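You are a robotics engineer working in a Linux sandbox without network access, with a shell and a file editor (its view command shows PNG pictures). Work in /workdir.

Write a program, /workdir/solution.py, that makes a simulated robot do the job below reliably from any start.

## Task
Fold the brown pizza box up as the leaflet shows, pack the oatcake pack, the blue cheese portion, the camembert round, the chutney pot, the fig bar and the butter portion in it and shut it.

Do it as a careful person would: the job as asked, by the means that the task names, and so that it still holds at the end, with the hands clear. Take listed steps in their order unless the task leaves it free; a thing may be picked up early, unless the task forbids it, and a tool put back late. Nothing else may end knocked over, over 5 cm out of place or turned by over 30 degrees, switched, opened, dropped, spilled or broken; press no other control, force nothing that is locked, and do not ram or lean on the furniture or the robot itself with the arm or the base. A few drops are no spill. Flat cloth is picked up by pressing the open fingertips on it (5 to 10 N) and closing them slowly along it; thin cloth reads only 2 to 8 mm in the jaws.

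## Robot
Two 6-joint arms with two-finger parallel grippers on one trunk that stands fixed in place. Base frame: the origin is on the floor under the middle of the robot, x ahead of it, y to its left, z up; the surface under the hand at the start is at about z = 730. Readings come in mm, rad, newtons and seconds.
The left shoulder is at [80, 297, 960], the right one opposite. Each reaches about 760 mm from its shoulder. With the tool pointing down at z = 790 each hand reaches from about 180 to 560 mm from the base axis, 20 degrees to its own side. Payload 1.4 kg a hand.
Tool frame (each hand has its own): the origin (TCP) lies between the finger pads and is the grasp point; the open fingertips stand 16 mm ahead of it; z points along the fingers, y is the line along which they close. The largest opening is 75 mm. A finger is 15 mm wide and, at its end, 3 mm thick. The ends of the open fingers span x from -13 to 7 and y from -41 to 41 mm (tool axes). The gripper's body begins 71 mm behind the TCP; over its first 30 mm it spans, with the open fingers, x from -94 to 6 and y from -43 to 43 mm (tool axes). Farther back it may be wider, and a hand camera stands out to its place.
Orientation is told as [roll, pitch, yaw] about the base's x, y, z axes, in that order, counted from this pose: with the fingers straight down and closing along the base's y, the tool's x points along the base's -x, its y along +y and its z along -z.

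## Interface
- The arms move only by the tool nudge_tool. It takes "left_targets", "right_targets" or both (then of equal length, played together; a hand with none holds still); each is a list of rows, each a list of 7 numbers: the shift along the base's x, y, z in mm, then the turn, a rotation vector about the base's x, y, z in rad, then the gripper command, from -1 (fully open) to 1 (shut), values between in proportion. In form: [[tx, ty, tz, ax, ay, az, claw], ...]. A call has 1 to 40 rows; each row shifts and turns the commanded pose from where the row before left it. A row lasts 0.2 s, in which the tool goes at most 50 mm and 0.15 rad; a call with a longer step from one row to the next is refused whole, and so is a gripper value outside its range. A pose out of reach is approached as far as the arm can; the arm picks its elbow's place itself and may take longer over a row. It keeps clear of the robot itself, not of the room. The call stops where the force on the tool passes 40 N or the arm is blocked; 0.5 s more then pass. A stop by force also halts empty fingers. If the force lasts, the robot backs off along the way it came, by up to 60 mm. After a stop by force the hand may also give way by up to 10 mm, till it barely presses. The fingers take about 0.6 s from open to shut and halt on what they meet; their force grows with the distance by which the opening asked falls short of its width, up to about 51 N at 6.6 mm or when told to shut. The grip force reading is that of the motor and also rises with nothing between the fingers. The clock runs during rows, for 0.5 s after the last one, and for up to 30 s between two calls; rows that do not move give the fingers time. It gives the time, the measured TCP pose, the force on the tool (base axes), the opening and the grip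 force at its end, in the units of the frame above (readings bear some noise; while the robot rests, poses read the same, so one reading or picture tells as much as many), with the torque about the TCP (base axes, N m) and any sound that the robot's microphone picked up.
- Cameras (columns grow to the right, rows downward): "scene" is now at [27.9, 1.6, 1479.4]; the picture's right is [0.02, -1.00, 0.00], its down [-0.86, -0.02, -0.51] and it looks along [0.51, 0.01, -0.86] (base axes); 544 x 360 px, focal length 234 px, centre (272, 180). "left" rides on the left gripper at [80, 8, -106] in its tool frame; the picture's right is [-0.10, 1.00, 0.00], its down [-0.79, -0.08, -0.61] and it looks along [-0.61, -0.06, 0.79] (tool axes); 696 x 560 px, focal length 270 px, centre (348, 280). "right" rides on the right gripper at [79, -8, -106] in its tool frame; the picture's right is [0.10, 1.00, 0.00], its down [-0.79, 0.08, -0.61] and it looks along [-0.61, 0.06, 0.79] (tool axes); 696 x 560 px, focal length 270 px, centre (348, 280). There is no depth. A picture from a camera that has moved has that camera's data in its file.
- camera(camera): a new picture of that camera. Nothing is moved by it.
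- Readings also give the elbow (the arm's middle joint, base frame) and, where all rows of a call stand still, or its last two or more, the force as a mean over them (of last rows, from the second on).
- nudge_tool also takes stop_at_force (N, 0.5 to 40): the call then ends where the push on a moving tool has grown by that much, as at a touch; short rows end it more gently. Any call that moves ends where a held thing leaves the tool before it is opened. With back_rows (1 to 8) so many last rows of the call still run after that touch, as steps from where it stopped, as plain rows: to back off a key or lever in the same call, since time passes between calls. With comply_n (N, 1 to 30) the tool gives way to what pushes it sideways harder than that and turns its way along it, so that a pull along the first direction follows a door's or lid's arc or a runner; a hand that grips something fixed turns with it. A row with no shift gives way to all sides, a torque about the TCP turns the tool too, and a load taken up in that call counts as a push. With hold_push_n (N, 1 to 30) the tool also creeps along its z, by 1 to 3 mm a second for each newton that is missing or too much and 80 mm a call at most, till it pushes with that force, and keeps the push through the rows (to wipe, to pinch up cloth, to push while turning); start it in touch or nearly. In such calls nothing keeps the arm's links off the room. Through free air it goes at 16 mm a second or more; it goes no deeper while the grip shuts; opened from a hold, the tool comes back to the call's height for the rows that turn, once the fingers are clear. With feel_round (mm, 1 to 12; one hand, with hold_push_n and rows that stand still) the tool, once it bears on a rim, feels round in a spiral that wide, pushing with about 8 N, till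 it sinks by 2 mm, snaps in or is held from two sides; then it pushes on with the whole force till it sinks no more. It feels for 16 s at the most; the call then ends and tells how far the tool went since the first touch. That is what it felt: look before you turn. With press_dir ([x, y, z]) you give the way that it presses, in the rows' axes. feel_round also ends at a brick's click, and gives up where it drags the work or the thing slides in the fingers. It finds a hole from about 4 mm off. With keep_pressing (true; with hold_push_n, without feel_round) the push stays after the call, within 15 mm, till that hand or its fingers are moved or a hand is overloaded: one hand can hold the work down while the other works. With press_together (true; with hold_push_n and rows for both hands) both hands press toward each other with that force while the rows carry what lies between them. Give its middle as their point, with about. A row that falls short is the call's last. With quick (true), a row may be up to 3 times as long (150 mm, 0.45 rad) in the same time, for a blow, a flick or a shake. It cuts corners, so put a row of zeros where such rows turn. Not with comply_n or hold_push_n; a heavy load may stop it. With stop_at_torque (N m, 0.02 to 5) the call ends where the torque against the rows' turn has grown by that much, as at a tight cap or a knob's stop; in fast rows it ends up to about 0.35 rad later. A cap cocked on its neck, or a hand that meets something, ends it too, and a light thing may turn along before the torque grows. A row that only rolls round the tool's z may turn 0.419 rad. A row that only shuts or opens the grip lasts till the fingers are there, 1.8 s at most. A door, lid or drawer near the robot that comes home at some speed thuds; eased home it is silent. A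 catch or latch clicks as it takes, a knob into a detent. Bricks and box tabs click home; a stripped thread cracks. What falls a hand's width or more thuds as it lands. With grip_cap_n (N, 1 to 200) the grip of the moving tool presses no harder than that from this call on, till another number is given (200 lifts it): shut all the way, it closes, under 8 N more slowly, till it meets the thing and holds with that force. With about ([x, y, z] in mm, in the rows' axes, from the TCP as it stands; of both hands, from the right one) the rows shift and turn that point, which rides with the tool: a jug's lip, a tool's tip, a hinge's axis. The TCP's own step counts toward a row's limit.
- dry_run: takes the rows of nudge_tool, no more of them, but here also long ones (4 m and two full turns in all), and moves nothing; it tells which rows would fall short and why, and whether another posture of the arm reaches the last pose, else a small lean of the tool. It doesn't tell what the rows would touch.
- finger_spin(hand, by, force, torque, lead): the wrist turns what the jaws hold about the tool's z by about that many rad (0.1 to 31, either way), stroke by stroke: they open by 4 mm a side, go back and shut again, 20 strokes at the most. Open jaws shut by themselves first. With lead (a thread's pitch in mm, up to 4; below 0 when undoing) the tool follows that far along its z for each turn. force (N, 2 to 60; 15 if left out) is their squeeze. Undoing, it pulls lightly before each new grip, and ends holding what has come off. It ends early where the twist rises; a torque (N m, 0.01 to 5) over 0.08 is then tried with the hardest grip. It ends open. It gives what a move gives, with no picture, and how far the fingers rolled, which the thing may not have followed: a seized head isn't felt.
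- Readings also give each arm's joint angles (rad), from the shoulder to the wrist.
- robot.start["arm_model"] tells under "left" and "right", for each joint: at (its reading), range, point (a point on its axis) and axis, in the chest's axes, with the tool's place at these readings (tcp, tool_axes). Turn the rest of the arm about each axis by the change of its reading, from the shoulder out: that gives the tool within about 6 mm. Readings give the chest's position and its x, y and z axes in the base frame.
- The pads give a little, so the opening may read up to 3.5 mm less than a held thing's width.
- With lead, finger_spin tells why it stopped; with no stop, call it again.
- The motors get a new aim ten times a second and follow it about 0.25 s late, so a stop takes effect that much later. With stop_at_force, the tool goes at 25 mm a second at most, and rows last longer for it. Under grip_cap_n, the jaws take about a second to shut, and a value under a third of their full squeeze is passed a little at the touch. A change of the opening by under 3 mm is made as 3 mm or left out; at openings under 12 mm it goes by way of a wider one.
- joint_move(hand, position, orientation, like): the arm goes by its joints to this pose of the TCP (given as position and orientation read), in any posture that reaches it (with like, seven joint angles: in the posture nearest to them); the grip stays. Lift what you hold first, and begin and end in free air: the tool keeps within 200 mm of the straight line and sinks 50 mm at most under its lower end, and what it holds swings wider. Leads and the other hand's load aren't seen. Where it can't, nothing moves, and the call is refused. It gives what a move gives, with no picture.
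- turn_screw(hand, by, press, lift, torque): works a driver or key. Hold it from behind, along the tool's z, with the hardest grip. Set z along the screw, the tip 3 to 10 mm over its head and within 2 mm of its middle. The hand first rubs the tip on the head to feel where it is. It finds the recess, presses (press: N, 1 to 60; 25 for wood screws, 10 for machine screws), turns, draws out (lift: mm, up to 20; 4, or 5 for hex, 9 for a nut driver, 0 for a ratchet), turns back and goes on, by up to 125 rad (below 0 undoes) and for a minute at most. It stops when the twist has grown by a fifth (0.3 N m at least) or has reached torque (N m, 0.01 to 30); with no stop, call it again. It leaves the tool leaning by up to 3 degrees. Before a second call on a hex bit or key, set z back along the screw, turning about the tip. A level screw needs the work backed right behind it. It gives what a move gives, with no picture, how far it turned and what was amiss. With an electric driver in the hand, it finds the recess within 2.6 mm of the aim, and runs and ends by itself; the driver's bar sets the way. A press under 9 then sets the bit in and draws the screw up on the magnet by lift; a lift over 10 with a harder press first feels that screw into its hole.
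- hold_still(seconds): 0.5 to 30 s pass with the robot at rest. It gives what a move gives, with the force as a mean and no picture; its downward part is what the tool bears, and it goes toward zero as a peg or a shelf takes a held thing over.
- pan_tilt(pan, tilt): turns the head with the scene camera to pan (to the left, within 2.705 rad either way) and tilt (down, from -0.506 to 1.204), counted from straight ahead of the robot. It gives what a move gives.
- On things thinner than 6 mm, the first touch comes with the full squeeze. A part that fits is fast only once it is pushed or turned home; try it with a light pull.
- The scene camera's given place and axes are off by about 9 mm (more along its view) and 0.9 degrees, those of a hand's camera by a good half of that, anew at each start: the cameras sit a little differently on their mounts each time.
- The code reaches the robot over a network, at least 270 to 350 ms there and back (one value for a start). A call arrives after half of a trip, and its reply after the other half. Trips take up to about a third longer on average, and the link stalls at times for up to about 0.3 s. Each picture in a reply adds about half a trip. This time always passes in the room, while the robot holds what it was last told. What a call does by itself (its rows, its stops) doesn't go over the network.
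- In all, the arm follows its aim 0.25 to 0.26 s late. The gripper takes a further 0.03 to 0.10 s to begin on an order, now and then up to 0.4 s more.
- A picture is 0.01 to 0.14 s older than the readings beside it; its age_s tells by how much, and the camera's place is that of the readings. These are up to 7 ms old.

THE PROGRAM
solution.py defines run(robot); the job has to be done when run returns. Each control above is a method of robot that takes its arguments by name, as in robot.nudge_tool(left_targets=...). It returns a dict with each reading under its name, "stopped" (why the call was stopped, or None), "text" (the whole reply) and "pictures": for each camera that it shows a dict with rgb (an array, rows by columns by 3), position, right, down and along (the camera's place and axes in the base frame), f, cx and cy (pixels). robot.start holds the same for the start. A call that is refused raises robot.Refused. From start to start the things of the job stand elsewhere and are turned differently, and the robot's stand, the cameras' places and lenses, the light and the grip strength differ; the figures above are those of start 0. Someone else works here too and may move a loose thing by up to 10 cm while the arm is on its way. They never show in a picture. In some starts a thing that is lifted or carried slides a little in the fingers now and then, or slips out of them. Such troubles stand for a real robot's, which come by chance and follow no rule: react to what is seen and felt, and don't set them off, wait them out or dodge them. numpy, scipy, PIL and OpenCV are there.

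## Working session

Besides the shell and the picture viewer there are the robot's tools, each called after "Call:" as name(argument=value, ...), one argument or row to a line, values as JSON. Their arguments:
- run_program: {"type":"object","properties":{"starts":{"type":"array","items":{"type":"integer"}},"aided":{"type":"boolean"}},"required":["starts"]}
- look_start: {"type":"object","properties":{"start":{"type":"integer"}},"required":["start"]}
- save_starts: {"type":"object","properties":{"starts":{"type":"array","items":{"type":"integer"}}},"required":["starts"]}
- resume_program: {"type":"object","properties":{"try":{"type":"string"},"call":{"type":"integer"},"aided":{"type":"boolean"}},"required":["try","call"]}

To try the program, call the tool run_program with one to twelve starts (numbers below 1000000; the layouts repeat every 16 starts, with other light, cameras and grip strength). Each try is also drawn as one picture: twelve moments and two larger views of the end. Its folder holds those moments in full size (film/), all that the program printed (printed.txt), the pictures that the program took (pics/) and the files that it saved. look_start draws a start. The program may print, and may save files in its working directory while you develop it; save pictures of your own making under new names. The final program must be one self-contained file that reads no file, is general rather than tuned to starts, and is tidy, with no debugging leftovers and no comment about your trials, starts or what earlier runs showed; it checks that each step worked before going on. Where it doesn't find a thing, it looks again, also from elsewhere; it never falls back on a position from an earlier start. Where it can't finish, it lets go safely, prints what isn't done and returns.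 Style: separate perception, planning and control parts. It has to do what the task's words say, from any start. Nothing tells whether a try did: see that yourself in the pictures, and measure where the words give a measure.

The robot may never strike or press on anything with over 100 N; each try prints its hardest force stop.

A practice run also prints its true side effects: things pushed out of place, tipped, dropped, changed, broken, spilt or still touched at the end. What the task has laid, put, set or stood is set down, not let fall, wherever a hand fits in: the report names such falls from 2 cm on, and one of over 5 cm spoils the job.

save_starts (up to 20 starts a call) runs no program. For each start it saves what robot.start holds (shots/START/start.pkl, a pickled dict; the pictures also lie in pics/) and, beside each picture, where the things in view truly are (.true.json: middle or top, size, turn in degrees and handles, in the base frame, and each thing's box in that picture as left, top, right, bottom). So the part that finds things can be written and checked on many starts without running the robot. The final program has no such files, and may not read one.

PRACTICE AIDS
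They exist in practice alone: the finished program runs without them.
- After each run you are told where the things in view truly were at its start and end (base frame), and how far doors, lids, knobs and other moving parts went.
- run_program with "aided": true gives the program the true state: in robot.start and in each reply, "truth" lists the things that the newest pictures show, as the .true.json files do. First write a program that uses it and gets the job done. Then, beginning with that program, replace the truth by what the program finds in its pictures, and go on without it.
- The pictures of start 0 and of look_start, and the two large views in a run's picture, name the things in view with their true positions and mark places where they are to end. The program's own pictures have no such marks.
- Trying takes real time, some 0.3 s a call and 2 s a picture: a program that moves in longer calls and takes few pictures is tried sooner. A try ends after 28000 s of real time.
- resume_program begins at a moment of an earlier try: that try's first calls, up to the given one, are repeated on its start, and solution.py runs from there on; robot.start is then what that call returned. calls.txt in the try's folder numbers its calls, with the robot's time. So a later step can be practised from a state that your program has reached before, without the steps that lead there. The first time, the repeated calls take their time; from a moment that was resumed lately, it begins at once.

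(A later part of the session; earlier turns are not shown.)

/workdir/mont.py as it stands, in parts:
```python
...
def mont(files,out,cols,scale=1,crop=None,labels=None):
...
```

```bash
cd /workdir; ls; cat kin.py ctl.py; cat e8.py
```

```text
ctl.py
e1.py
e2.py
e3.py
e4.py
e5.py
e6.py
e7.py
e8.py
fitc.py
kin.py
mont.py
pics
rect.py
runs
shots
show.py
solution.py
start0
v
import numpy as np, pickle
from scipy.spatial.transform import Rotation as Rot
R0=np.diag([-1.,1.,-1.])
def ori(rpy): return Rot.from_euler('xyz',rpy).as_matrix()@R0
def rpy(R): return Rot.from_matrix(R@R0).as_euler('xyz')
def rod(a,t):
    K=np.array([[0,-a[2],a[1]],[a[2],0,-a[0]],[-a[1],a[0],0]])
    return np.eye(3)+np.sin(t)*K+(1-np.cos(t))*K@K
IDX=[0,1,3,4,5,6]
class Arm:
    def __init__(s,st,h):
        m=st['arm_model'][h]; c=np.array(st['chest position'])
        s.at=np.array(m['at'])[IDX]; s.rng=np.array(m['range'])[IDX]
        s.pt=np.array(m['point'])[IDX]+c; s.ax=np.array(m['axis'])[IDX]; s.ax/=np.linalg.norm(s.ax,axis=1)[:,None]
        s.tcp=np.array(m['tcp'])+c; s.R=Rot.from_matrix(np.array(m['tool_axes']).T).as_matrix()
    def chain(s,q):
        R=np.eye(3);t=np.zeros(3);P=[];A=[]
        for i in range(6):
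            P.append(R@s.pt[i]+t);A.append(R@s.ax[i])
            Ri=rod(s.ax[i],q[i]-s.at[i]); t=t+R@(s.pt[i]-Ri@s.pt[i]); R=R@Ri
        return R@s.tcp+t,R@s.R,np.array(P),np.array(A)
    def fk(s,q): return s.chain(q)[:2]
    def jac(s,q):
        p,R,P,A=s.chain(q); return np.vstack([np.cross(A,p-P).T,A.T])
    def ik(s,p,R,q=None,n=60):
        q=np.array(s.at if q is None else q,float)
        W=np.array([1,1,1,150,150,150.])
        for _ in range(n):
            pc,Rc,P,A=s.chain(q)
            e=np.r_[p-pc,Rot.from_matrix(R@Rc.T).as_rotvec()]*W
            if np.linalg.norm(e)<0.02: break
            J=np.vstack([np.cross(A,pc-P).T,A.T])*W[:,None]
            d=np.linalg.solve(J.T@J+25*np.eye(6),J.T@e); d*=min(1,0.4/np.abs(d).max())
            q=np.clip(q+d,s.rng[:,0],s.rng[:,1])
        return q,np.linalg.norm(e)
def start(i): return pickle.load(open(f'/workdir/shots/{i}/start.pkl','rb'))
FRIC=np.array([0.0048,0.018,0.012,0.014,0.013,0.011])
KP=np.array([80,80,80,10,10,10.])
def claw_of(width): return float(np.clip(1-2*width/75.,-1,1))
def tipoff(side,width): return np.array([0,side*width/2,16.])
class Hand:
    def __init__(s,st,name):
        s.name=name; s.arm=Arm(st,name); s.read(st)
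        s.cp,s.cR=s.p.copy(),s.R.copy(); s.cq=s.q.copy(); s.goal=s.q.copy(); s.lead=np.zeros(6); s.claw=-1.; s.f=np.zeros(3); s.u=s.q.copy(); s.off=np.array([0,0,16.])
    def read(s,r):
        h=s.name; s.p=np.array(r[h+'_position']); s.R=ori(r[h+'_orientation'])
        s.q,_=s.arm.ik(s.p,s.R,np.array(r[h+'_joint angles'])[IDX]); s.width=r[h+'_gripper_width']; s.force=np.array(r[h+'_ft_force']); s.mom=np.array(r[h+'_moment']); s.grip=r[h+'_gripper_force']
    def row(s,q,claw,f):
        s.claw=claw; s.f=f; s.goal=q.copy()
        p,R,P,A=s.arm.chain(q); u=q+np.cross(A,p+R@s.off-P)@f/1000/KP
        s.lead=np.clip(s.lead+6*(u-s.u),-FRIC,FRIC); s.u=u
        s.cq=np.clip(u+s.lead,s.arm.rng[:,0]+0.01,s.arm.rng[:,1]-0.01)
        p,R=s.arm.fk(s.cq)
        row=[*(p-s.cp),*Rot.from_matrix(R@s.cR.T).as_rotvec(),s.claw]; s.cp,s.cR=p,R
        return [float(v) for v in row]
class Ctl:
    def __init__(s,robot):
        s.robot=robot; st=robot.start; s.H={h:Hand(st,h) for h in('left','right')}; s.L=s.H['left']; s.Rt=s.H['right']; s.last=st; s.n=0; s.log=[]; s.moves=[]
    def send(s,rows):
        n=max(len(v) for v in rows.values())
        for h in rows: rows[h]=rows[h]+[[0.]*6+[s.H[h].claw]]*(n-len(rows[h]))
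        for k in range(0,n,40):
            r=s.robot.nudge_tool(**{h+'_targets':v[k:k+40] for h,v in rows.items()}); s.n+=1
            s.take(r)
            if r['stopped']: print('STOP',r['stopped']); break
        s.moves.append({h:(H.cq.copy(),H.q.copy(),H.force,H.mom,H.f) for h,H in s.H.items()})
        return r
    def take(s,r):
        s.last=r
        for H in s.H.values(): H.read(r)
        for k,v in r.items():
            if k not in ('stopped','text','time_s','chest position','chest axes','head pan, tilt','truth','pictures') and not k.startswith(('left_','right_')) and 'joints allow' not in k: print('EXTRA',s.n,k,v)
    def line(s,h,poses,speed=100.,turn=0.5,side=None):
        """poses: (tip, R, width, force); side picks the finger whose tip is meant"""
        H=s.H[h]; rows=[]
        for ps in poses:
            ps=list(ps)+[None]*3; p1,R1=np.array(ps[0],float),ps[1]; c1=H.claw if ps[2] is None else claw_of(ps[2]); f1=np.zeros(3) if ps[3] is None else np.array(ps[3],float)
            c0=H.claw; f0=H.f; sd=side or 0
            p0,Ra=H.arm.fk(H.goal); p0=p0+Ra@tipoff(sd,(1-c0)*37.5); rv=Rot.from_matrix(R1@Ra.T).as_rotvec()
            n=int(max(np.linalg.norm(p1-p0)/(speed*.2),np.linalg.norm(rv)/(turn*.2),np.linalg.norm(f1-f0)/2,abs(c1-c0)*37.5/(speed*.2)))+1
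            for k in range(1,n+1):
                c=c0+(c1-c0)*k/n; H.off=tipoff(sd,(1-c)*37.5); R=Rot.from_rotvec(rv*k/n).as_matrix()@Ra
                q,e=H.arm.ik(p0+(p1-p0)*k/n-R@H.off,R,H.goal)
                rows.append(H.row(q,c,f0+(f1-f0)*k/n))
            if e>1: print('IK short',h,p1,round(e,1))
        return rows
    def go(s,h,p,R,width=None,f=None,speed=150.,side=0):
        return s.send({h:s.line(h,[(p,R,width,f)],speed,side=side)})
    def pic(s,cam):
        r=s.robot.camera(camera=cam); s.n+=1; P=dict(r['pictures'][cam]); P['cam']=cam; P['truth']=r.get('truth'); P['n']=s.n
        if 'truth' in r: s.last['truth']=r['truth']
        P['hands']={h:(H.p.copy(),H.R.copy(),H.q.copy(),H.lead.copy(),H.width) for h,H in s.H.items()}
        s.log.append(P); return P
    def say(s,h,tag=''):
        H=s.H[h]; g,Rg=H.arm.fk(H.goal); t=H.p+H.R@H.off
        print(s.n,tag,h[0],'tip',((t-s.c)@s.B).round(1),'err',((t-g-Rg@H.off)@s.B).round(1),'rot',np.degrees(Rot.from_matrix(H.R@Rg.T).as_rotvec()).round(1),'F',H.force,'w',H.width,'g',H.grip,'|',angles(s.last.get('truth')))
    def save(s): pickle.dump(s.log,open('log.pkl','wb')); pickle.dump(s.moves,open('moves.pkl','wb'))
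    def frame(s,c,yaw): s.B=Rot.from_euler('z',np.radians(yaw)).as_matrix(); s.c=np.array([c[0],c[1],730.])
    def W(s,*p): return s.c+s.B@np.array(p,float)
np.set_printoptions(precision=3,suppress=True,linewidth=170)
def angles(truth):
    T={t['name'][16:]:t for t in truth or [] if t['name'].startswith('brown pizza box')}
    s=' '.join(f"{n.replace('right','R').replace('left','L').replace(' ','_')}={t['now']:.0f}" for n,t in T.items() if 'now' in t and abs(t['now'])>=.5)
    if '' in T: s+=f" box={T['']['centre']} {T['']['yaw']} t{T['']['tilt']}"
    return s
def toolR(z,y):
    z=np.array(z,float); z/=np.linalg.norm(z); y=np.array(y,float); y-=z*(y@z); y/=np.linalg.norm(y)
    return np.c_[np.cross(y,z),y,z]
d=np.radians
def reframe(C):
    b=[t for t in C.last['truth'] if t['name']=='brown pizza box'][0]; C.frame(b['centre'],b['yaw']+180.)
def run(robot):
    C=Ctl(robot); C.frame([419,-136],1.5); W=C.W
    R=ori(d([0,0,0]))
    C.go('right',W(0,-70,60),R,75); C.pic('scene')
    C.go('right',W(0,-70,8),R,75,speed=60); C.go('right',W(0,-70,2),R,75,[0,0,-3],speed=40);C.say('right')
    C.go('right',W(-60,-70,2),R,75,[-1,0,-3],speed=40);C.say('right')
    C.go('right',W(-60,-70,30),R,75,speed=40);C.say('right'); reframe(C)
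    C.go('right',W(-100,-120,100),ori(d([0,0,90])),75)
    RL=ori(d([0,-25,-55]))
    C.go('left',W(50,60,60),RL,75);C.go('left',W(50,60,10),RL,75,speed=60); C.go('left',W(50,60,8),RL,75,[0,0,-7],40); C.say('left'); reframe(C); B=C.B
    def RR(t): return toolR(B@[np.sin(d(t)),0,-np.cos(d(t))],B@[1,0,0])
    def go(x,z,t=20,w=75,f=(0,0,0),sp=50,say=True):
        C.send({'right':C.line('right',[(W(x,-40,z),RR(t),w,B@f)],sp,side=-1,turn=0.6)})
        if say: C.say('right',f'x{x:.0f} z{z:.0f} t{t} w{w}')
    go(-160,40,sp=100);go(-160,-22); C.pic('scene');C.pic('left')
    for path in ([(-132,-22),(-130,-10)],[(-132,-22),(-128,0)],[(-132,-22),(-126,0),(-120,12)],[(-150,-22),(-132,-22),(-126,0),(-110,20)],[(-150,0),(-126,0),(-97,25)],[(-150,10),(-120,10),(-85,28)],[(-150,10),(-110,20),(-70,22)]):
        for p in path[:-1]: go(*p,say=False)
        go(*path[-1]); C.pic('left') if path[-1][0]>-100 else None
        go(-160,max(path[-1][1]-15,-22)); go(-160,-22,say=False)
    C.pic('right')
    C.save()
```

```bash
cd /workdir; ls runs; cat runs/011_start3/printed.txt; ls runs/011_start3 runs/011_start3/*
```

```text
002_start0
003_start3
004_start3
005_start3
006_start3
007_start3
008_start3
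009_start3
010_start3
011_start3
4  r tip [ -2.8 -71.6   3.6] err [-2.7 -1.6  1.6] rot [-0.1  0.3  0. ] F [-2.4 -0.1  6.9] w 75.1 g 0.1 |  box=[419.0, -136.0, 731.0] -179.0 t0
5  r tip [-48.1 -67.6   3.5] err [11.9  2.4  1.5] rot [ 1.  -2.5 -0.9] F [ 6.4 -0.7  1.3] w 74.8 g 0.0 |  box=[395.0, -136.0, 731.0] -178.0 t0
6  r tip [-63.1 -70.9  28. ] err [-3.1 -0.9 -2. ] rot [ 0.2  0.4 -0.8] F [-0.4  0.7 -2.9] w 75.1 g 0.0 |  box=[395.0, -136.0, 731.0] -178.0 t0
10  l tip [47.  60.6  9.9] err [-3.   0.6  1.9] rot [ 0.4  0.3 -0.3] F [-1.1  0.9  9.3] w 74.8 g 0.1 |  box=[395.0, -136.0, 731.0] -178.0 t0
11 x-160 z40 t20 w75 r tip [-163.   -41.4   40.7] err [-3.  -1.4  0.7] rot [-0.2 -0.   1.5] F [ 4.4  0.6 -1.4] w 75.1 g 0.1 |  box=[395.0, -136.0, 731.0] -178.0 t0
12 x-160 z-22 t20 w75 r tip [-169.3  -44.1  -25.1] err [-9.3 -4.1 -3.1] rot [-0.6  1.4 -0.5] F [0.4 0.  2.8] w 75.1 g 0.0 |  box=[395.0, -136.0, 731.0] -178.0 t0
16 x-130 z-10 t20 w75 r tip [-152.8  -42.1  -14.9] err [-22.8  -2.1  -4.9] rot [-0.   4.1  1. ] F [-2.3 -0.1 -7.2] w 75.1 g 0.0 |  box=[395.0, -136.0, 731.0] -178.0 t0
17 x-160 z-22 t20 w75 r tip [-167.5  -43.6  -23.9] err [-7.5 -3.6 -1.9] rot [-0.3  1.   0.2] F [ 0.9 -0.9  2.7] w 75.1 g 0.0 |  box=[395.0, -136.0, 731.0] -178.0 t0
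20 x-128 z0 t20 w75 r tip [-152.4  -41.6   -6.3] err [-24.4  -1.6  -6.3] rot [0.2 4.4 1.4] F [-3.   1.8 -5.7] w 75.1 g 0.2 |  box=[395.0, -136.0, 731.0] -178.0 t0
21 x-160 z-15 t20 w75 r tip [-169.1  -43.5  -18.7] err [-9.1 -3.5 -3.7] rot [-0.3  1.4 -0. ] F [ 1.2 -1.6  2.6] w 75.1 g 0.1 |  box=[395.0, -136.0, 731.0] -178.0 t0
25 x-120 z12 t20 w75 r tip [-119.6  -34.1   15.8] err [0.4 5.9 3.8] rot [1.4 0.1 0.5] F [-0.7  2.2 -2.3] w 75.1 g 0.0 |  box=[395.0, -136.0, 731.0] -178.0 t0
26 x-160 z-3 t20 w75 r tip [-163.9  -42.    -4. ] err [-3.9 -2.  -1. ] rot [-0.1  0.2 -0.1] F [ 1.7 -2.1  2.1] w 75.1 g 0.2 |  box=[395.0, -136.0, 731.0] -178.0 t0
31 x-110 z20 t20 w75 r tip [-110.7  -34.3   21.9] err [-0.7  5.7  1.9] rot [ 1.6 -0.2  0.5] F [-0.3  1.7 -3.8] w 75.1 g 0.0 |  box=[395.0, -136.0, 731.0] -178.0 t0
32 x-160 z5 t20 w75 r tip [-164.3  -41.8    4.2] err [-4.3 -1.8 -0.8] rot [-0.3  0.4  0.2] F [ 3.8  0.  -2.6] w 75.1 g 0.0 |  box=[395.0, -136.0, 731.0] -178.0 t0
36 x-97 z25 t20 w75 r tip [-96.7 -36.1  27.2] err [0.3 3.9 2.2] rot [ 1.4 -0.3  0.3] F [ 0.5  1.5 -4.8] w 75.1 g 0.0 | R_back_ear=1 box=[395.0, -136.0, 731.0] -178.0 t0
38 x-160 z10 t20 w75 r tip [-164.   -41.8    9.3] err [-4.  -1.8 -0.7] rot [-0.1  0.4  0.1] F [ 3.4 -0.1 -2.1] w 75.1 g 0.1 | R_back_ear=1 box=[395.0, -136.0, 731.0] -178.0 t0
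42 x-85 z28 t20 w75 r tip [-85.3 -38.8  28. ] err [-0.3  1.2 -0. ] rot [ 0.2 -0.5 -0.3] F [-3.2 -0.6  0.6] w 75.1 g 0.2 | R_back_ear=1 box=[395.0, -136.0, 731.0] -178.0 t0
44 x-160 z13 t20 w75 r tip [-163.1  -41.4   13.8] err [-3.1 -1.4  0.8] rot [-0.2  0.6 -0. ] F [ 4.7  0.4 -2.9] w 75.1 g 0.0 | R_back_ear=1 box=[395.0, -136.0, 731.0] -178.0 t0
48 x-70 z22 t20 w75 r tip [-71.1 -38.3  20.8] err [-1.1  1.7 -1.2] rot [ 0.1  0.2 -0.1] F [-4.9  0.1  2. ] w 75.1 g 0.1 | R_back_ear=0 box=[395.0, -136.0, 731.0] -178.0 t0
50 x-160 z7 t20 w75 r tip [-162.6  -40.9    6.3] err [-2.6 -0.9 -0.7] rot [-0.1  0.5  0.1] F [ 3.3  0.1 -2.3] w 75.1 g 0.0 | R_back_ear=0 box=[395.0, -136.0, 731.0] -178.0 t0
runs/011_start3/calls.txt
runs/011_start3/film.png
runs/011_start3/log.pkl
runs/011_start3/moves.pkl
runs/011_start3/printed.txt
runs/011_start3/solution.py

runs/011_start3:
calls.txt
film
film.png
log.pkl
moves.pkl
pics
printed.txt
solution.py

runs/011_start3/film:
00_0s.png
01_8s.png
02_14s.png
03_27s.png
04_30s.png
05_40s.png
06_46s.png
07_56s.png
08_62s.png
09_75s.png
10_80s.png
11_87s.png

runs/011_start3/pics:
000_left.json
000_left.png
000_right.json
000_right.png
000_scene.json
000_scene.png
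002_scene.json
002_scene.png
017_scene.json
017_scene.png
018_left.json
018_left.png
047_left.json
047_left.png
054_left.json
054_left.png
062_left.json
062_left.png
066_right.json
066_right.png
```

View /workdir/runs/011_start3/film.png

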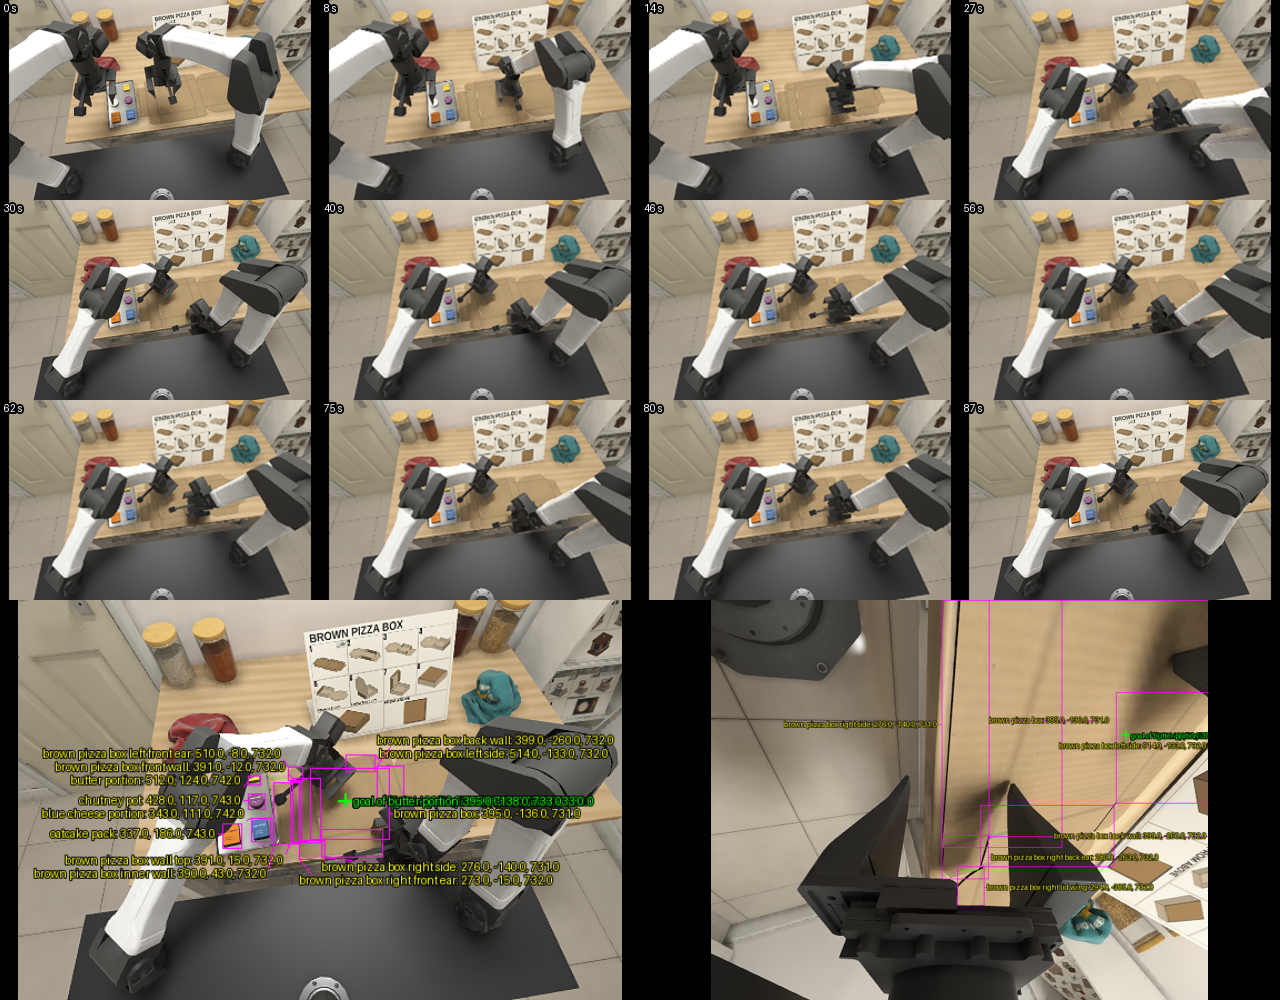

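```bash
cd /workdir; python3 - <<'E'
import json,glob
print(glob.glob('shots/3/*'),glob.glob('shots/3/pics/*'))
T=json.load(open(glob.glob('shots/3/pics/*scene.true.json')[0]))
for t in (T if isinstance(T,list) else T.get('things',T)): print(t)
E
ls start0/pics
```

```text
['shots/3/start.pkl', 'shots/3/pics'] ['shots/3/pics/000_scene.png', 'shots/3/pics/000_left.json', 'shots/3/pics/000_left.png', 'shots/3/pics/000_scene.json', 'shots/3/pics/000_scene.true.json', 'shots/3/pics/000_right.true.json', 'shots/3/pics/000_right.png', 'shots/3/pics/000_left.true.json', 'shots/3/pics/000_right.json']
{'name': 'brown pizza box', 'centre': [419.0, -136.0, 731.0], 'size': [188.0, 198.0, 3.0], 'yaw': -179.0, 'tilt': 0, 'foot_top_z': [730.0, 733.0], 'box': [262, 145, 337, 208]}
{'name': 'oatcake pack', 'centre': [337.0, 185.0, 743.0], 'size': [44.0, 54.0, 18.0], 'yaw': -85.0, 'tilt': 0, 'foot_top_z': [734.0, 752.0], 'box': [183, 201, 202, 223]}
{'name': 'brown pizza box inside', 'top': [419.0, -138.0, 733.0], 'size': [161.0, 161.0], 'yaw': -179.0}
{'name': 'blue cheese portion', 'centre': [343.0, 109.0, 742.0], 'size': [40.0, 52.0, 17.0], 'yaw': -85.0, 'tilt': 0, 'foot_top_z': [734.0, 751.0], 'box': [211, 196, 227, 217]}
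{'name': 'camembert round', 'centre': [422.0, 192.0, 743.0], 'size': [44.0, 44.0, 18.0], 'yaw': -85.0, 'tilt': 0, 'foot_top_z': [734.0, 752.0], 'box': [182, 178, 198, 194]}
{'name': 'chutney pot', 'centre': [428.0, 117.0, 743.0], 'size': [42.0, 42.0, 18.0], 'yaw': -85.0, 'tilt': 0, 'foot_top_z': [734.0, 752.0], 'box': [208, 173, 223, 188]}
{'name': 'fig bar', 'centre': [506.0, 200.0, 742.0], 'size': [30.0, 55.0, 17.0], 'yaw': -85.0, 'tilt': 0, 'foot_top_z': [734.0, 751.0]}
{'name': 'butter portion', 'centre': [513.0, 124.0, 742.0], 'size': [34.0, 42.0, 16.0], 'yaw': -85.0, 'tilt': 0, 'foot_top_z': [734.0, 750.0], 'box': [205, 151, 218, 166]}
{'name': 'brown pizza box right front ear', 'centre': [297.0, -14.0, 731.0], 'handles': [[301.0, 8.0, 731.0]], 'moves': 'turns', 'axis': [1.0, 0.03, 0.0], 'pivot': [297.0, -44.0, 731.0], 'now': -0.0, 'shut_open': [90.0, 0.0], 'box': [252, 208, 275, 225]}
{'name': 'brown pizza box right side', 'centre': [300.0, -139.0, 731.0], 'moves': 'turns', 'axis': [-0.03, 1.0, 0.0], 'pivot': [325.0, -139.0, 731.0], 'now': 0.0, 'shut_open': [90.0, 0.0], 'box': [272, 197, 341, 223]}
{'name': 'brown pizza box front wall', 'centre': [415.0, -12.0, 731.0], 'moves': 'turns', 'axis': [1.0, 0.03, 0.0], 'pivot': [416.0, -37.0, 731.0], 'now': -0.0, 'shut_open': [90.0, 0.0], 'box': [246, 154, 271, 211]}
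{'name': 'brown pizza box wall top', 'centre': [415.0, 15.0, 731.0], 'moves': 'turns', 'axis': [1.0, 0.03, 0.0], 'pivot': [415.0, 12.0, 731.0], 'now': -0.0, 'shut_open': [90.0, 0.0], 'box': [245, 157, 254, 210]}
{'name': 'brown pizza box inner wall', 'centre': [414.0, 43.0, 731.0], 'handles': [[414.0, 59.0, 731.0]], 'moves': 'turns', 'axis': [1.0, 0.03, 0.0], 'pivot': [415.0, 19.0, 731.0], 'now': 0.0, 'shut_open': [90.0, 0.0], 'box': [230, 157, 252, 211]}
{'name': 'brown pizza box right back ear', 'centre': [303.0, -262.0, 731.0], 'handles': [[308.0, -283.0, 731.0]], 'moves': 'turns', 'axis': [-1.0, -0.03, 0.0], 'pivot': [302.0, -235.0, 731.0], 'now': 0.0, 'shut_open': [90.0, 0.0], 'box': [336, 195, 358, 211]}
{'name': 'steel tray', 'centre': [425.0, 154.0, 736.0], 'size': [160.0, 270.0, 12.0], 'yaw': -85.0, 'tilt': 0, 'foot_top_z': [730.0, 742.0], 'box': [174, 144, 236, 232]}
{'name': 'brown pizza box left front ear', 'centre': [534.0, -8.0, 731.0], 'handles': [[523.0, 14.0, 731.0]], 'moves': 'turns', 'axis': [1.0, 0.03, 0.0], 'pivot': [535.0, -37.0, 731.0], 'now': -0.0, 'shut_open': [90.0, 0.0], 'box': [243, 142, 262, 156]}
000_left.json
000_left.png
000_right.json
000_right.png
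000_scene.json
000_scene.png
```

```bash
cd /workdir; ls v pics | head -80; cat show.py mont.py rect.py; cat fitc.py
```

```text
pics:

v:
m.png
m2.png
import sys,pickle
from mont import *
run=sys.argv[1]; L=pickle.load(open(f'/workdir/runs/{run}/log.pkl','rb'))
sel=[int(v) for v in sys.argv[2].split(',')] if len(sys.argv)>2 and sys.argv[2]!='all' else range(len(L))
sc=float(sys.argv[3]) if len(sys.argv)>3 else .7
crop=eval(sys.argv[4]) if len(sys.argv)>4 else None
ims=[(Image.fromarray(L[i]['rgb']).rotate(180) if L[i]['cam']!='scene' else Image.fromarray(L[i]['rgb'])) for i in sel]
w=(crop[2]-crop[0] if crop else 696)*sc
mont(ims,'/workdir/v/m.png',min(len(ims),int(2000//w)),sc,crop=crop,labels=[f"{i} n{L[i]['n']} {L[i]['cam']}" for i in sel])
import sys
from PIL import Image, ImageDraw
def mont(files,out,cols,scale=1,crop=None,labels=None):
    ims=[Image.open(f).convert('RGB') if isinstance(f,str) else f for f in files]
    if crop: ims=[i.crop(crop) for i in ims]
    ims=[i.resize((int(i.width*scale),int(i.height*scale)),Image.LANCZOS) for i in ims]
    w=max(i.width for i in ims);h=max(i.height for i in ims)
    rows=(len(ims)+cols-1)//cols
    M=Image.new('RGB',(w*cols,h*rows))
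    for k,i in enumerate(ims):
        d=ImageDraw.Draw(i); d.text((3,3),labels[k] if labels else (files[k][-28:] if isinstance(files[k],str) else str(k)),fill=(255,255,0))
        M.paste(i,((k%cols)*w,(k//cols)*h))
    M.save(out)
import numpy as np, cv2, pickle
from PIL import Image
from scipy.spatial.transform import Rotation as Rot
def camRt(P): 
    R=np.array([P['right'],P['down'],P['along']]); U,_,V=np.linalg.svd(R); return U@V,np.array(P['position'])
def proj(P,R,t,X):
    c=(X-t)@R.T; return np.stack([P['cx']+P['f']*c[...,0]/c[...,2],P['cy']+P['f']*c[...,1]/c[...,2]],-1),c[...,2]
def boxT(c,yaw):
    a=np.radians(yaw); return np.array([[np.cos(a),-np.sin(a),0],[np.sin(a),np.cos(a),0],[0,0,1]]),np.array([c[0],c[1],730.])
def rectify(P,R,t,B,s=2.5,X=(-165,165),Y=(-400,230),z=3):
    ys=np.arange(Y[1],Y[0],-1/s); xs=np.arange(X[1],X[0],-1/s)
    G=np.stack([np.repeat(xs[:,None],len(ys),1),np.repeat(ys[None],len(xs),0),np.full((len(xs),len(ys)),z)],-1)
    uv,d=proj(P,R,t,G@B[0].T+B[1]); uv[d<1]=-10
    return cv2.remap(P['rgb'],uv[...,0].astype('f4'),uv[...,1].astype('f4'),cv2.INTER_CUBIC)
from rect import *
from scipy.optimize import least_squares
from scipy.ndimage import gaussian_filter1d, map_coordinates
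CRE=[((-94,-90),(-94,90)),((94,-90),(94,90)),((-85,99),(85,99)),((-85,-99.2),(85,-99.2)),((-85,-148.2),(85,-148.2)),((-80,-336.3),(80,-336.3)),((-89.6,-160),(-89.6,-325)),((89.6,-160),(89.6,-325)),
 ((-100,95.4),(-138,95.4)),((100,95.4),(138,95.4)),((-100,-95.9),(-138,-95.9)),((100,-95.9),(138,-95.9))]
def samples(segs,step=10):
    C=[];N=[];T=[]
    for a,b in segs:
        a=np.array(a,float);b=np.array(b,float);L=np.linalg.norm(b-a);t=(b-a)/L;n=max(int(L/step),1)
        for k in range(n): C.append(a+(b-a)*(k+.5)/n);T.append(t);N.append([-t[1],t[0]])
    z=lambda v,h:np.c_[v,np.full(len(v),h)]
    return z(C,3),z(T,0),z(N,0)
def fit(P,B,R,t,ranges=(14,8,5,4)):
    g=np.log(P['rgb'].astype('f4').mean(2)+5); dark=cv2.dilate((P['rgb'].max(2).astype(int)-P['rgb'].min(2)<18).astype('u1'),np.ones((5,5)))
    C,T,N=samples(CRE); C=C@B[0].T+B[1];T=T@B[0].T;N=N@B[0].T
    for rg in ranges:
        s=np.arange(-rg-8,rg+8.1,.5); a=np.linspace(-5,5,9)
        G=C[:,None,None]+N[:,None,None]*s[None,:,None,None]+T[:,None,None]*a[None,None,:,None]
        uv,d=proj(P,R,t,G); ok=((d>10)&(uv[...,0]>1)&(uv[...,0]<g.shape[1]-2)&(uv[...,1]>1)&(uv[...,1]<g.shape[0]-2))
        pr=map_coordinates(g,[uv[...,1],uv[...,0]],order=1).mean(2)
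        bad=map_coordinates(dark,[uv[...,1],uv[...,0]],order=0).max((1,2))
        ok=ok.all((1,2))&(bad==0)
        rid=gaussian_filter1d(pr,4,axis=1)-gaussian_filter1d(pr,10,axis=1,mode='nearest')
        rid[:,:16]=0;rid[:,-16:]=0
        k=rid.argmin(1); st=-rid.min(1); ok&=(st>0.012)&(st<0.08)&(k>16)&(k<len(s)-17)
        M=C+N*s[k][:,None]; uv,_=proj(P,R,t,M[ok]); ray=np.c_[(uv-[P['cx'],P['cy']])/P['f'],np.ones(len(uv))]
        def res(x):
            w=ray@(R@Rot.from_rotvec(x[:3]).as_matrix().T); tt=t+x[3:]
            X=tt+w*((733-tt[2])/w[:,2])[:,None]
            return np.r_[((X-C[ok])*N[ok]).sum(1),x[:3]*3,x[3:]*.02]
        o=least_squares(res,np.zeros(6),loss='cauchy',f_scale=max(.6,rg/6),x_scale=[.01]*3+[1]*3); x=o.x
        R=R@Rot.from_rotvec(x[:3]).as_matrix().T; t=t+x[3:]
    return R,t,ok.sum(),np.median(abs(o.fun[:-6]))
if __name__=='__main__':
    np.set_printoptions(precision=1,suppress=True)
    L=pickle.load(open('runs/005_start3/log.pkl','rb')); B=boxT([419,-136],1.5); S=0;W=0
    for i,P in enumerate(L[:-1]):
        R0,t0=camRt(P); R,t,n,e=fit(P,B,R0,t0); H=P['hands'][P['cam']]
        dR=R.T@R0; tip=t+dR@(H[0]-t0)
        print(i,P['cam'],n,round(e,2),'dcam',t-t0,'drot',np.degrees(Rot.from_matrix(dR).as_rotvec()),'in tool',np.degrees(Rot.from_matrix(dR).as_rotvec())@H[1],'dtcp',tip-H[0],np.sign(H[3]))
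        if i in (0,1,2,3,4,5,6,7,8,11,13,15,16,17,19):
            im=rectify(P,R,t,B,s=3).astype('f4').mean(2); Q=dict(P); Q['rgb']=cv2.erode((P['rgb'].max(2).astype(int)-P['rgb'].min(2)>25).astype('u1')|(np.arange(560)<230)[:,None].astype('u1'),np.ones((5,5))).astype('f4')
            m=cv2.erode((rectify(Q,R,t,B,s=3)>.99).astype('f4'),np.ones((5,5)))
            lg=np.log(np.maximum(im,0)+5); hp=lg-cv2.GaussianBlur(lg*m,(0,0),25)/(cv2.GaussianBlur(m,(0,0),25)+1e-6)
            ys=np.arange(230,-400,-1/3); xs=np.arange(165,-165,-1/3); c=(t-B[1])@B[0]
            w=m/((xs[:,None]-c[0])**2+(ys[None]-c[1])**2+c[2]**2)**3*1e12
            S=S+hp*w;W=W+w
    im=np.clip(S/(W+1e-9)*700+140,0,255).astype('u1'); im=cv2.cvtColor(im,cv2.COLOR_GRAY2RGB)
    for y in range(-400,230,50): cv2.putText(im,str(y),((230-y)*3,12),0,.4,(255,0,0)); cv2.line(im,((230-y)*3,0),((230-y)*3,25),(255,0,0))
    for x in range(-150,151,50): cv2.putText(im,str(x),(0,(165-x)*3),0,.4,(255,0,0)); cv2.line(im,(0,(165-x)*3),(25,(165-x)*3),(255,0,0))
    Image.fromarray(im).save('v/m.png')
```

View /workdir/start0/pics/000_scene.png

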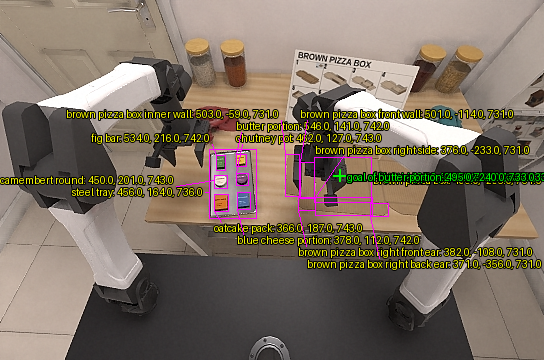

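```bash
cd /workdir; cat > lay.py <<'E'
import json,glob,numpy as np
def truth(i):
    T={}
    for c in('left','right','scene'):
        J=json.load(open(f'/workdir/shots/{i}/pics/000_{c}.true.json'))
        for t in (J if isinstance(J,list) else J['things']): T[t['name']]=t
    return T
if __name__=='__main__':
  np.set_printoptions(precision=0,suppress=True,linewidth=200)
  for i in range(16):
    T=truth(i); b=T['brown pizza box']; a=np.radians(b['yaw']+180); B=np.array([[np.cos(a),-np.sin(a)],[np.sin(a),np.cos(a)]]); c=np.array(b['centre'][:2])
    t=T['steel tray']; g=np.radians(t['yaw']); G=np.array([[np.cos(g),-np.sin(g)],[np.sin(g),np.cos(g)]])
    K=(np.array([[80,135],[-80,135],[-80,-135],[80,-135]])@G.T+t['centre'][:2]-c)@B
    Lb=(np.array([60,300])-c)@B; Rb=(np.array([60,-300])-c)@B
    print(i,c,(b['yaw']+360)%360-180,'L',Lb,int(np.linalg.norm(Lb)),'R',Rb,int(np.linalg.norm(Rb)),'tray minY',int(K[:,1].min()),'at X',int(K[K[:,1].argmin(),0]),'ctr',K.mean(0),'yaw',round((t['yaw']-b['yaw'])%180), [n for n in T if 'pizza' not in n and n.split()[0] not in('oatcake','blue','camembert','chutney','fig','butter','steel')])
E
python3 lay.py; python3 - <<'E'
import sys; sys.path.insert(0,'/workdir')
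from mont import *
mont([f'/workdir/shots/{i}/pics/000_scene.png' for i in range(16)],'/workdir/v/m.png',4,1.15,crop=(90,20,500,290),labels=[str(i) for i in range(16)])
E
```

```text
0 [ 495. -238.] -3.0 L [-463.  514.] 691 R [-431.  -85.] 439 tray minY 293 at X -175 ctr [-60. 399.] yaw 102 []Traceback (most recent call last):
  File "/workdir/lay.py", line 12, in <module>
    t=T['steel tray']; g=np.radians(t['yaw']); G=np.array([[np.cos(g),-np.sin(g)],[np.sin(g),np.cos(g)]])
      ~^^^^^^^^^^^^^^
KeyError: 'steel tray'
```

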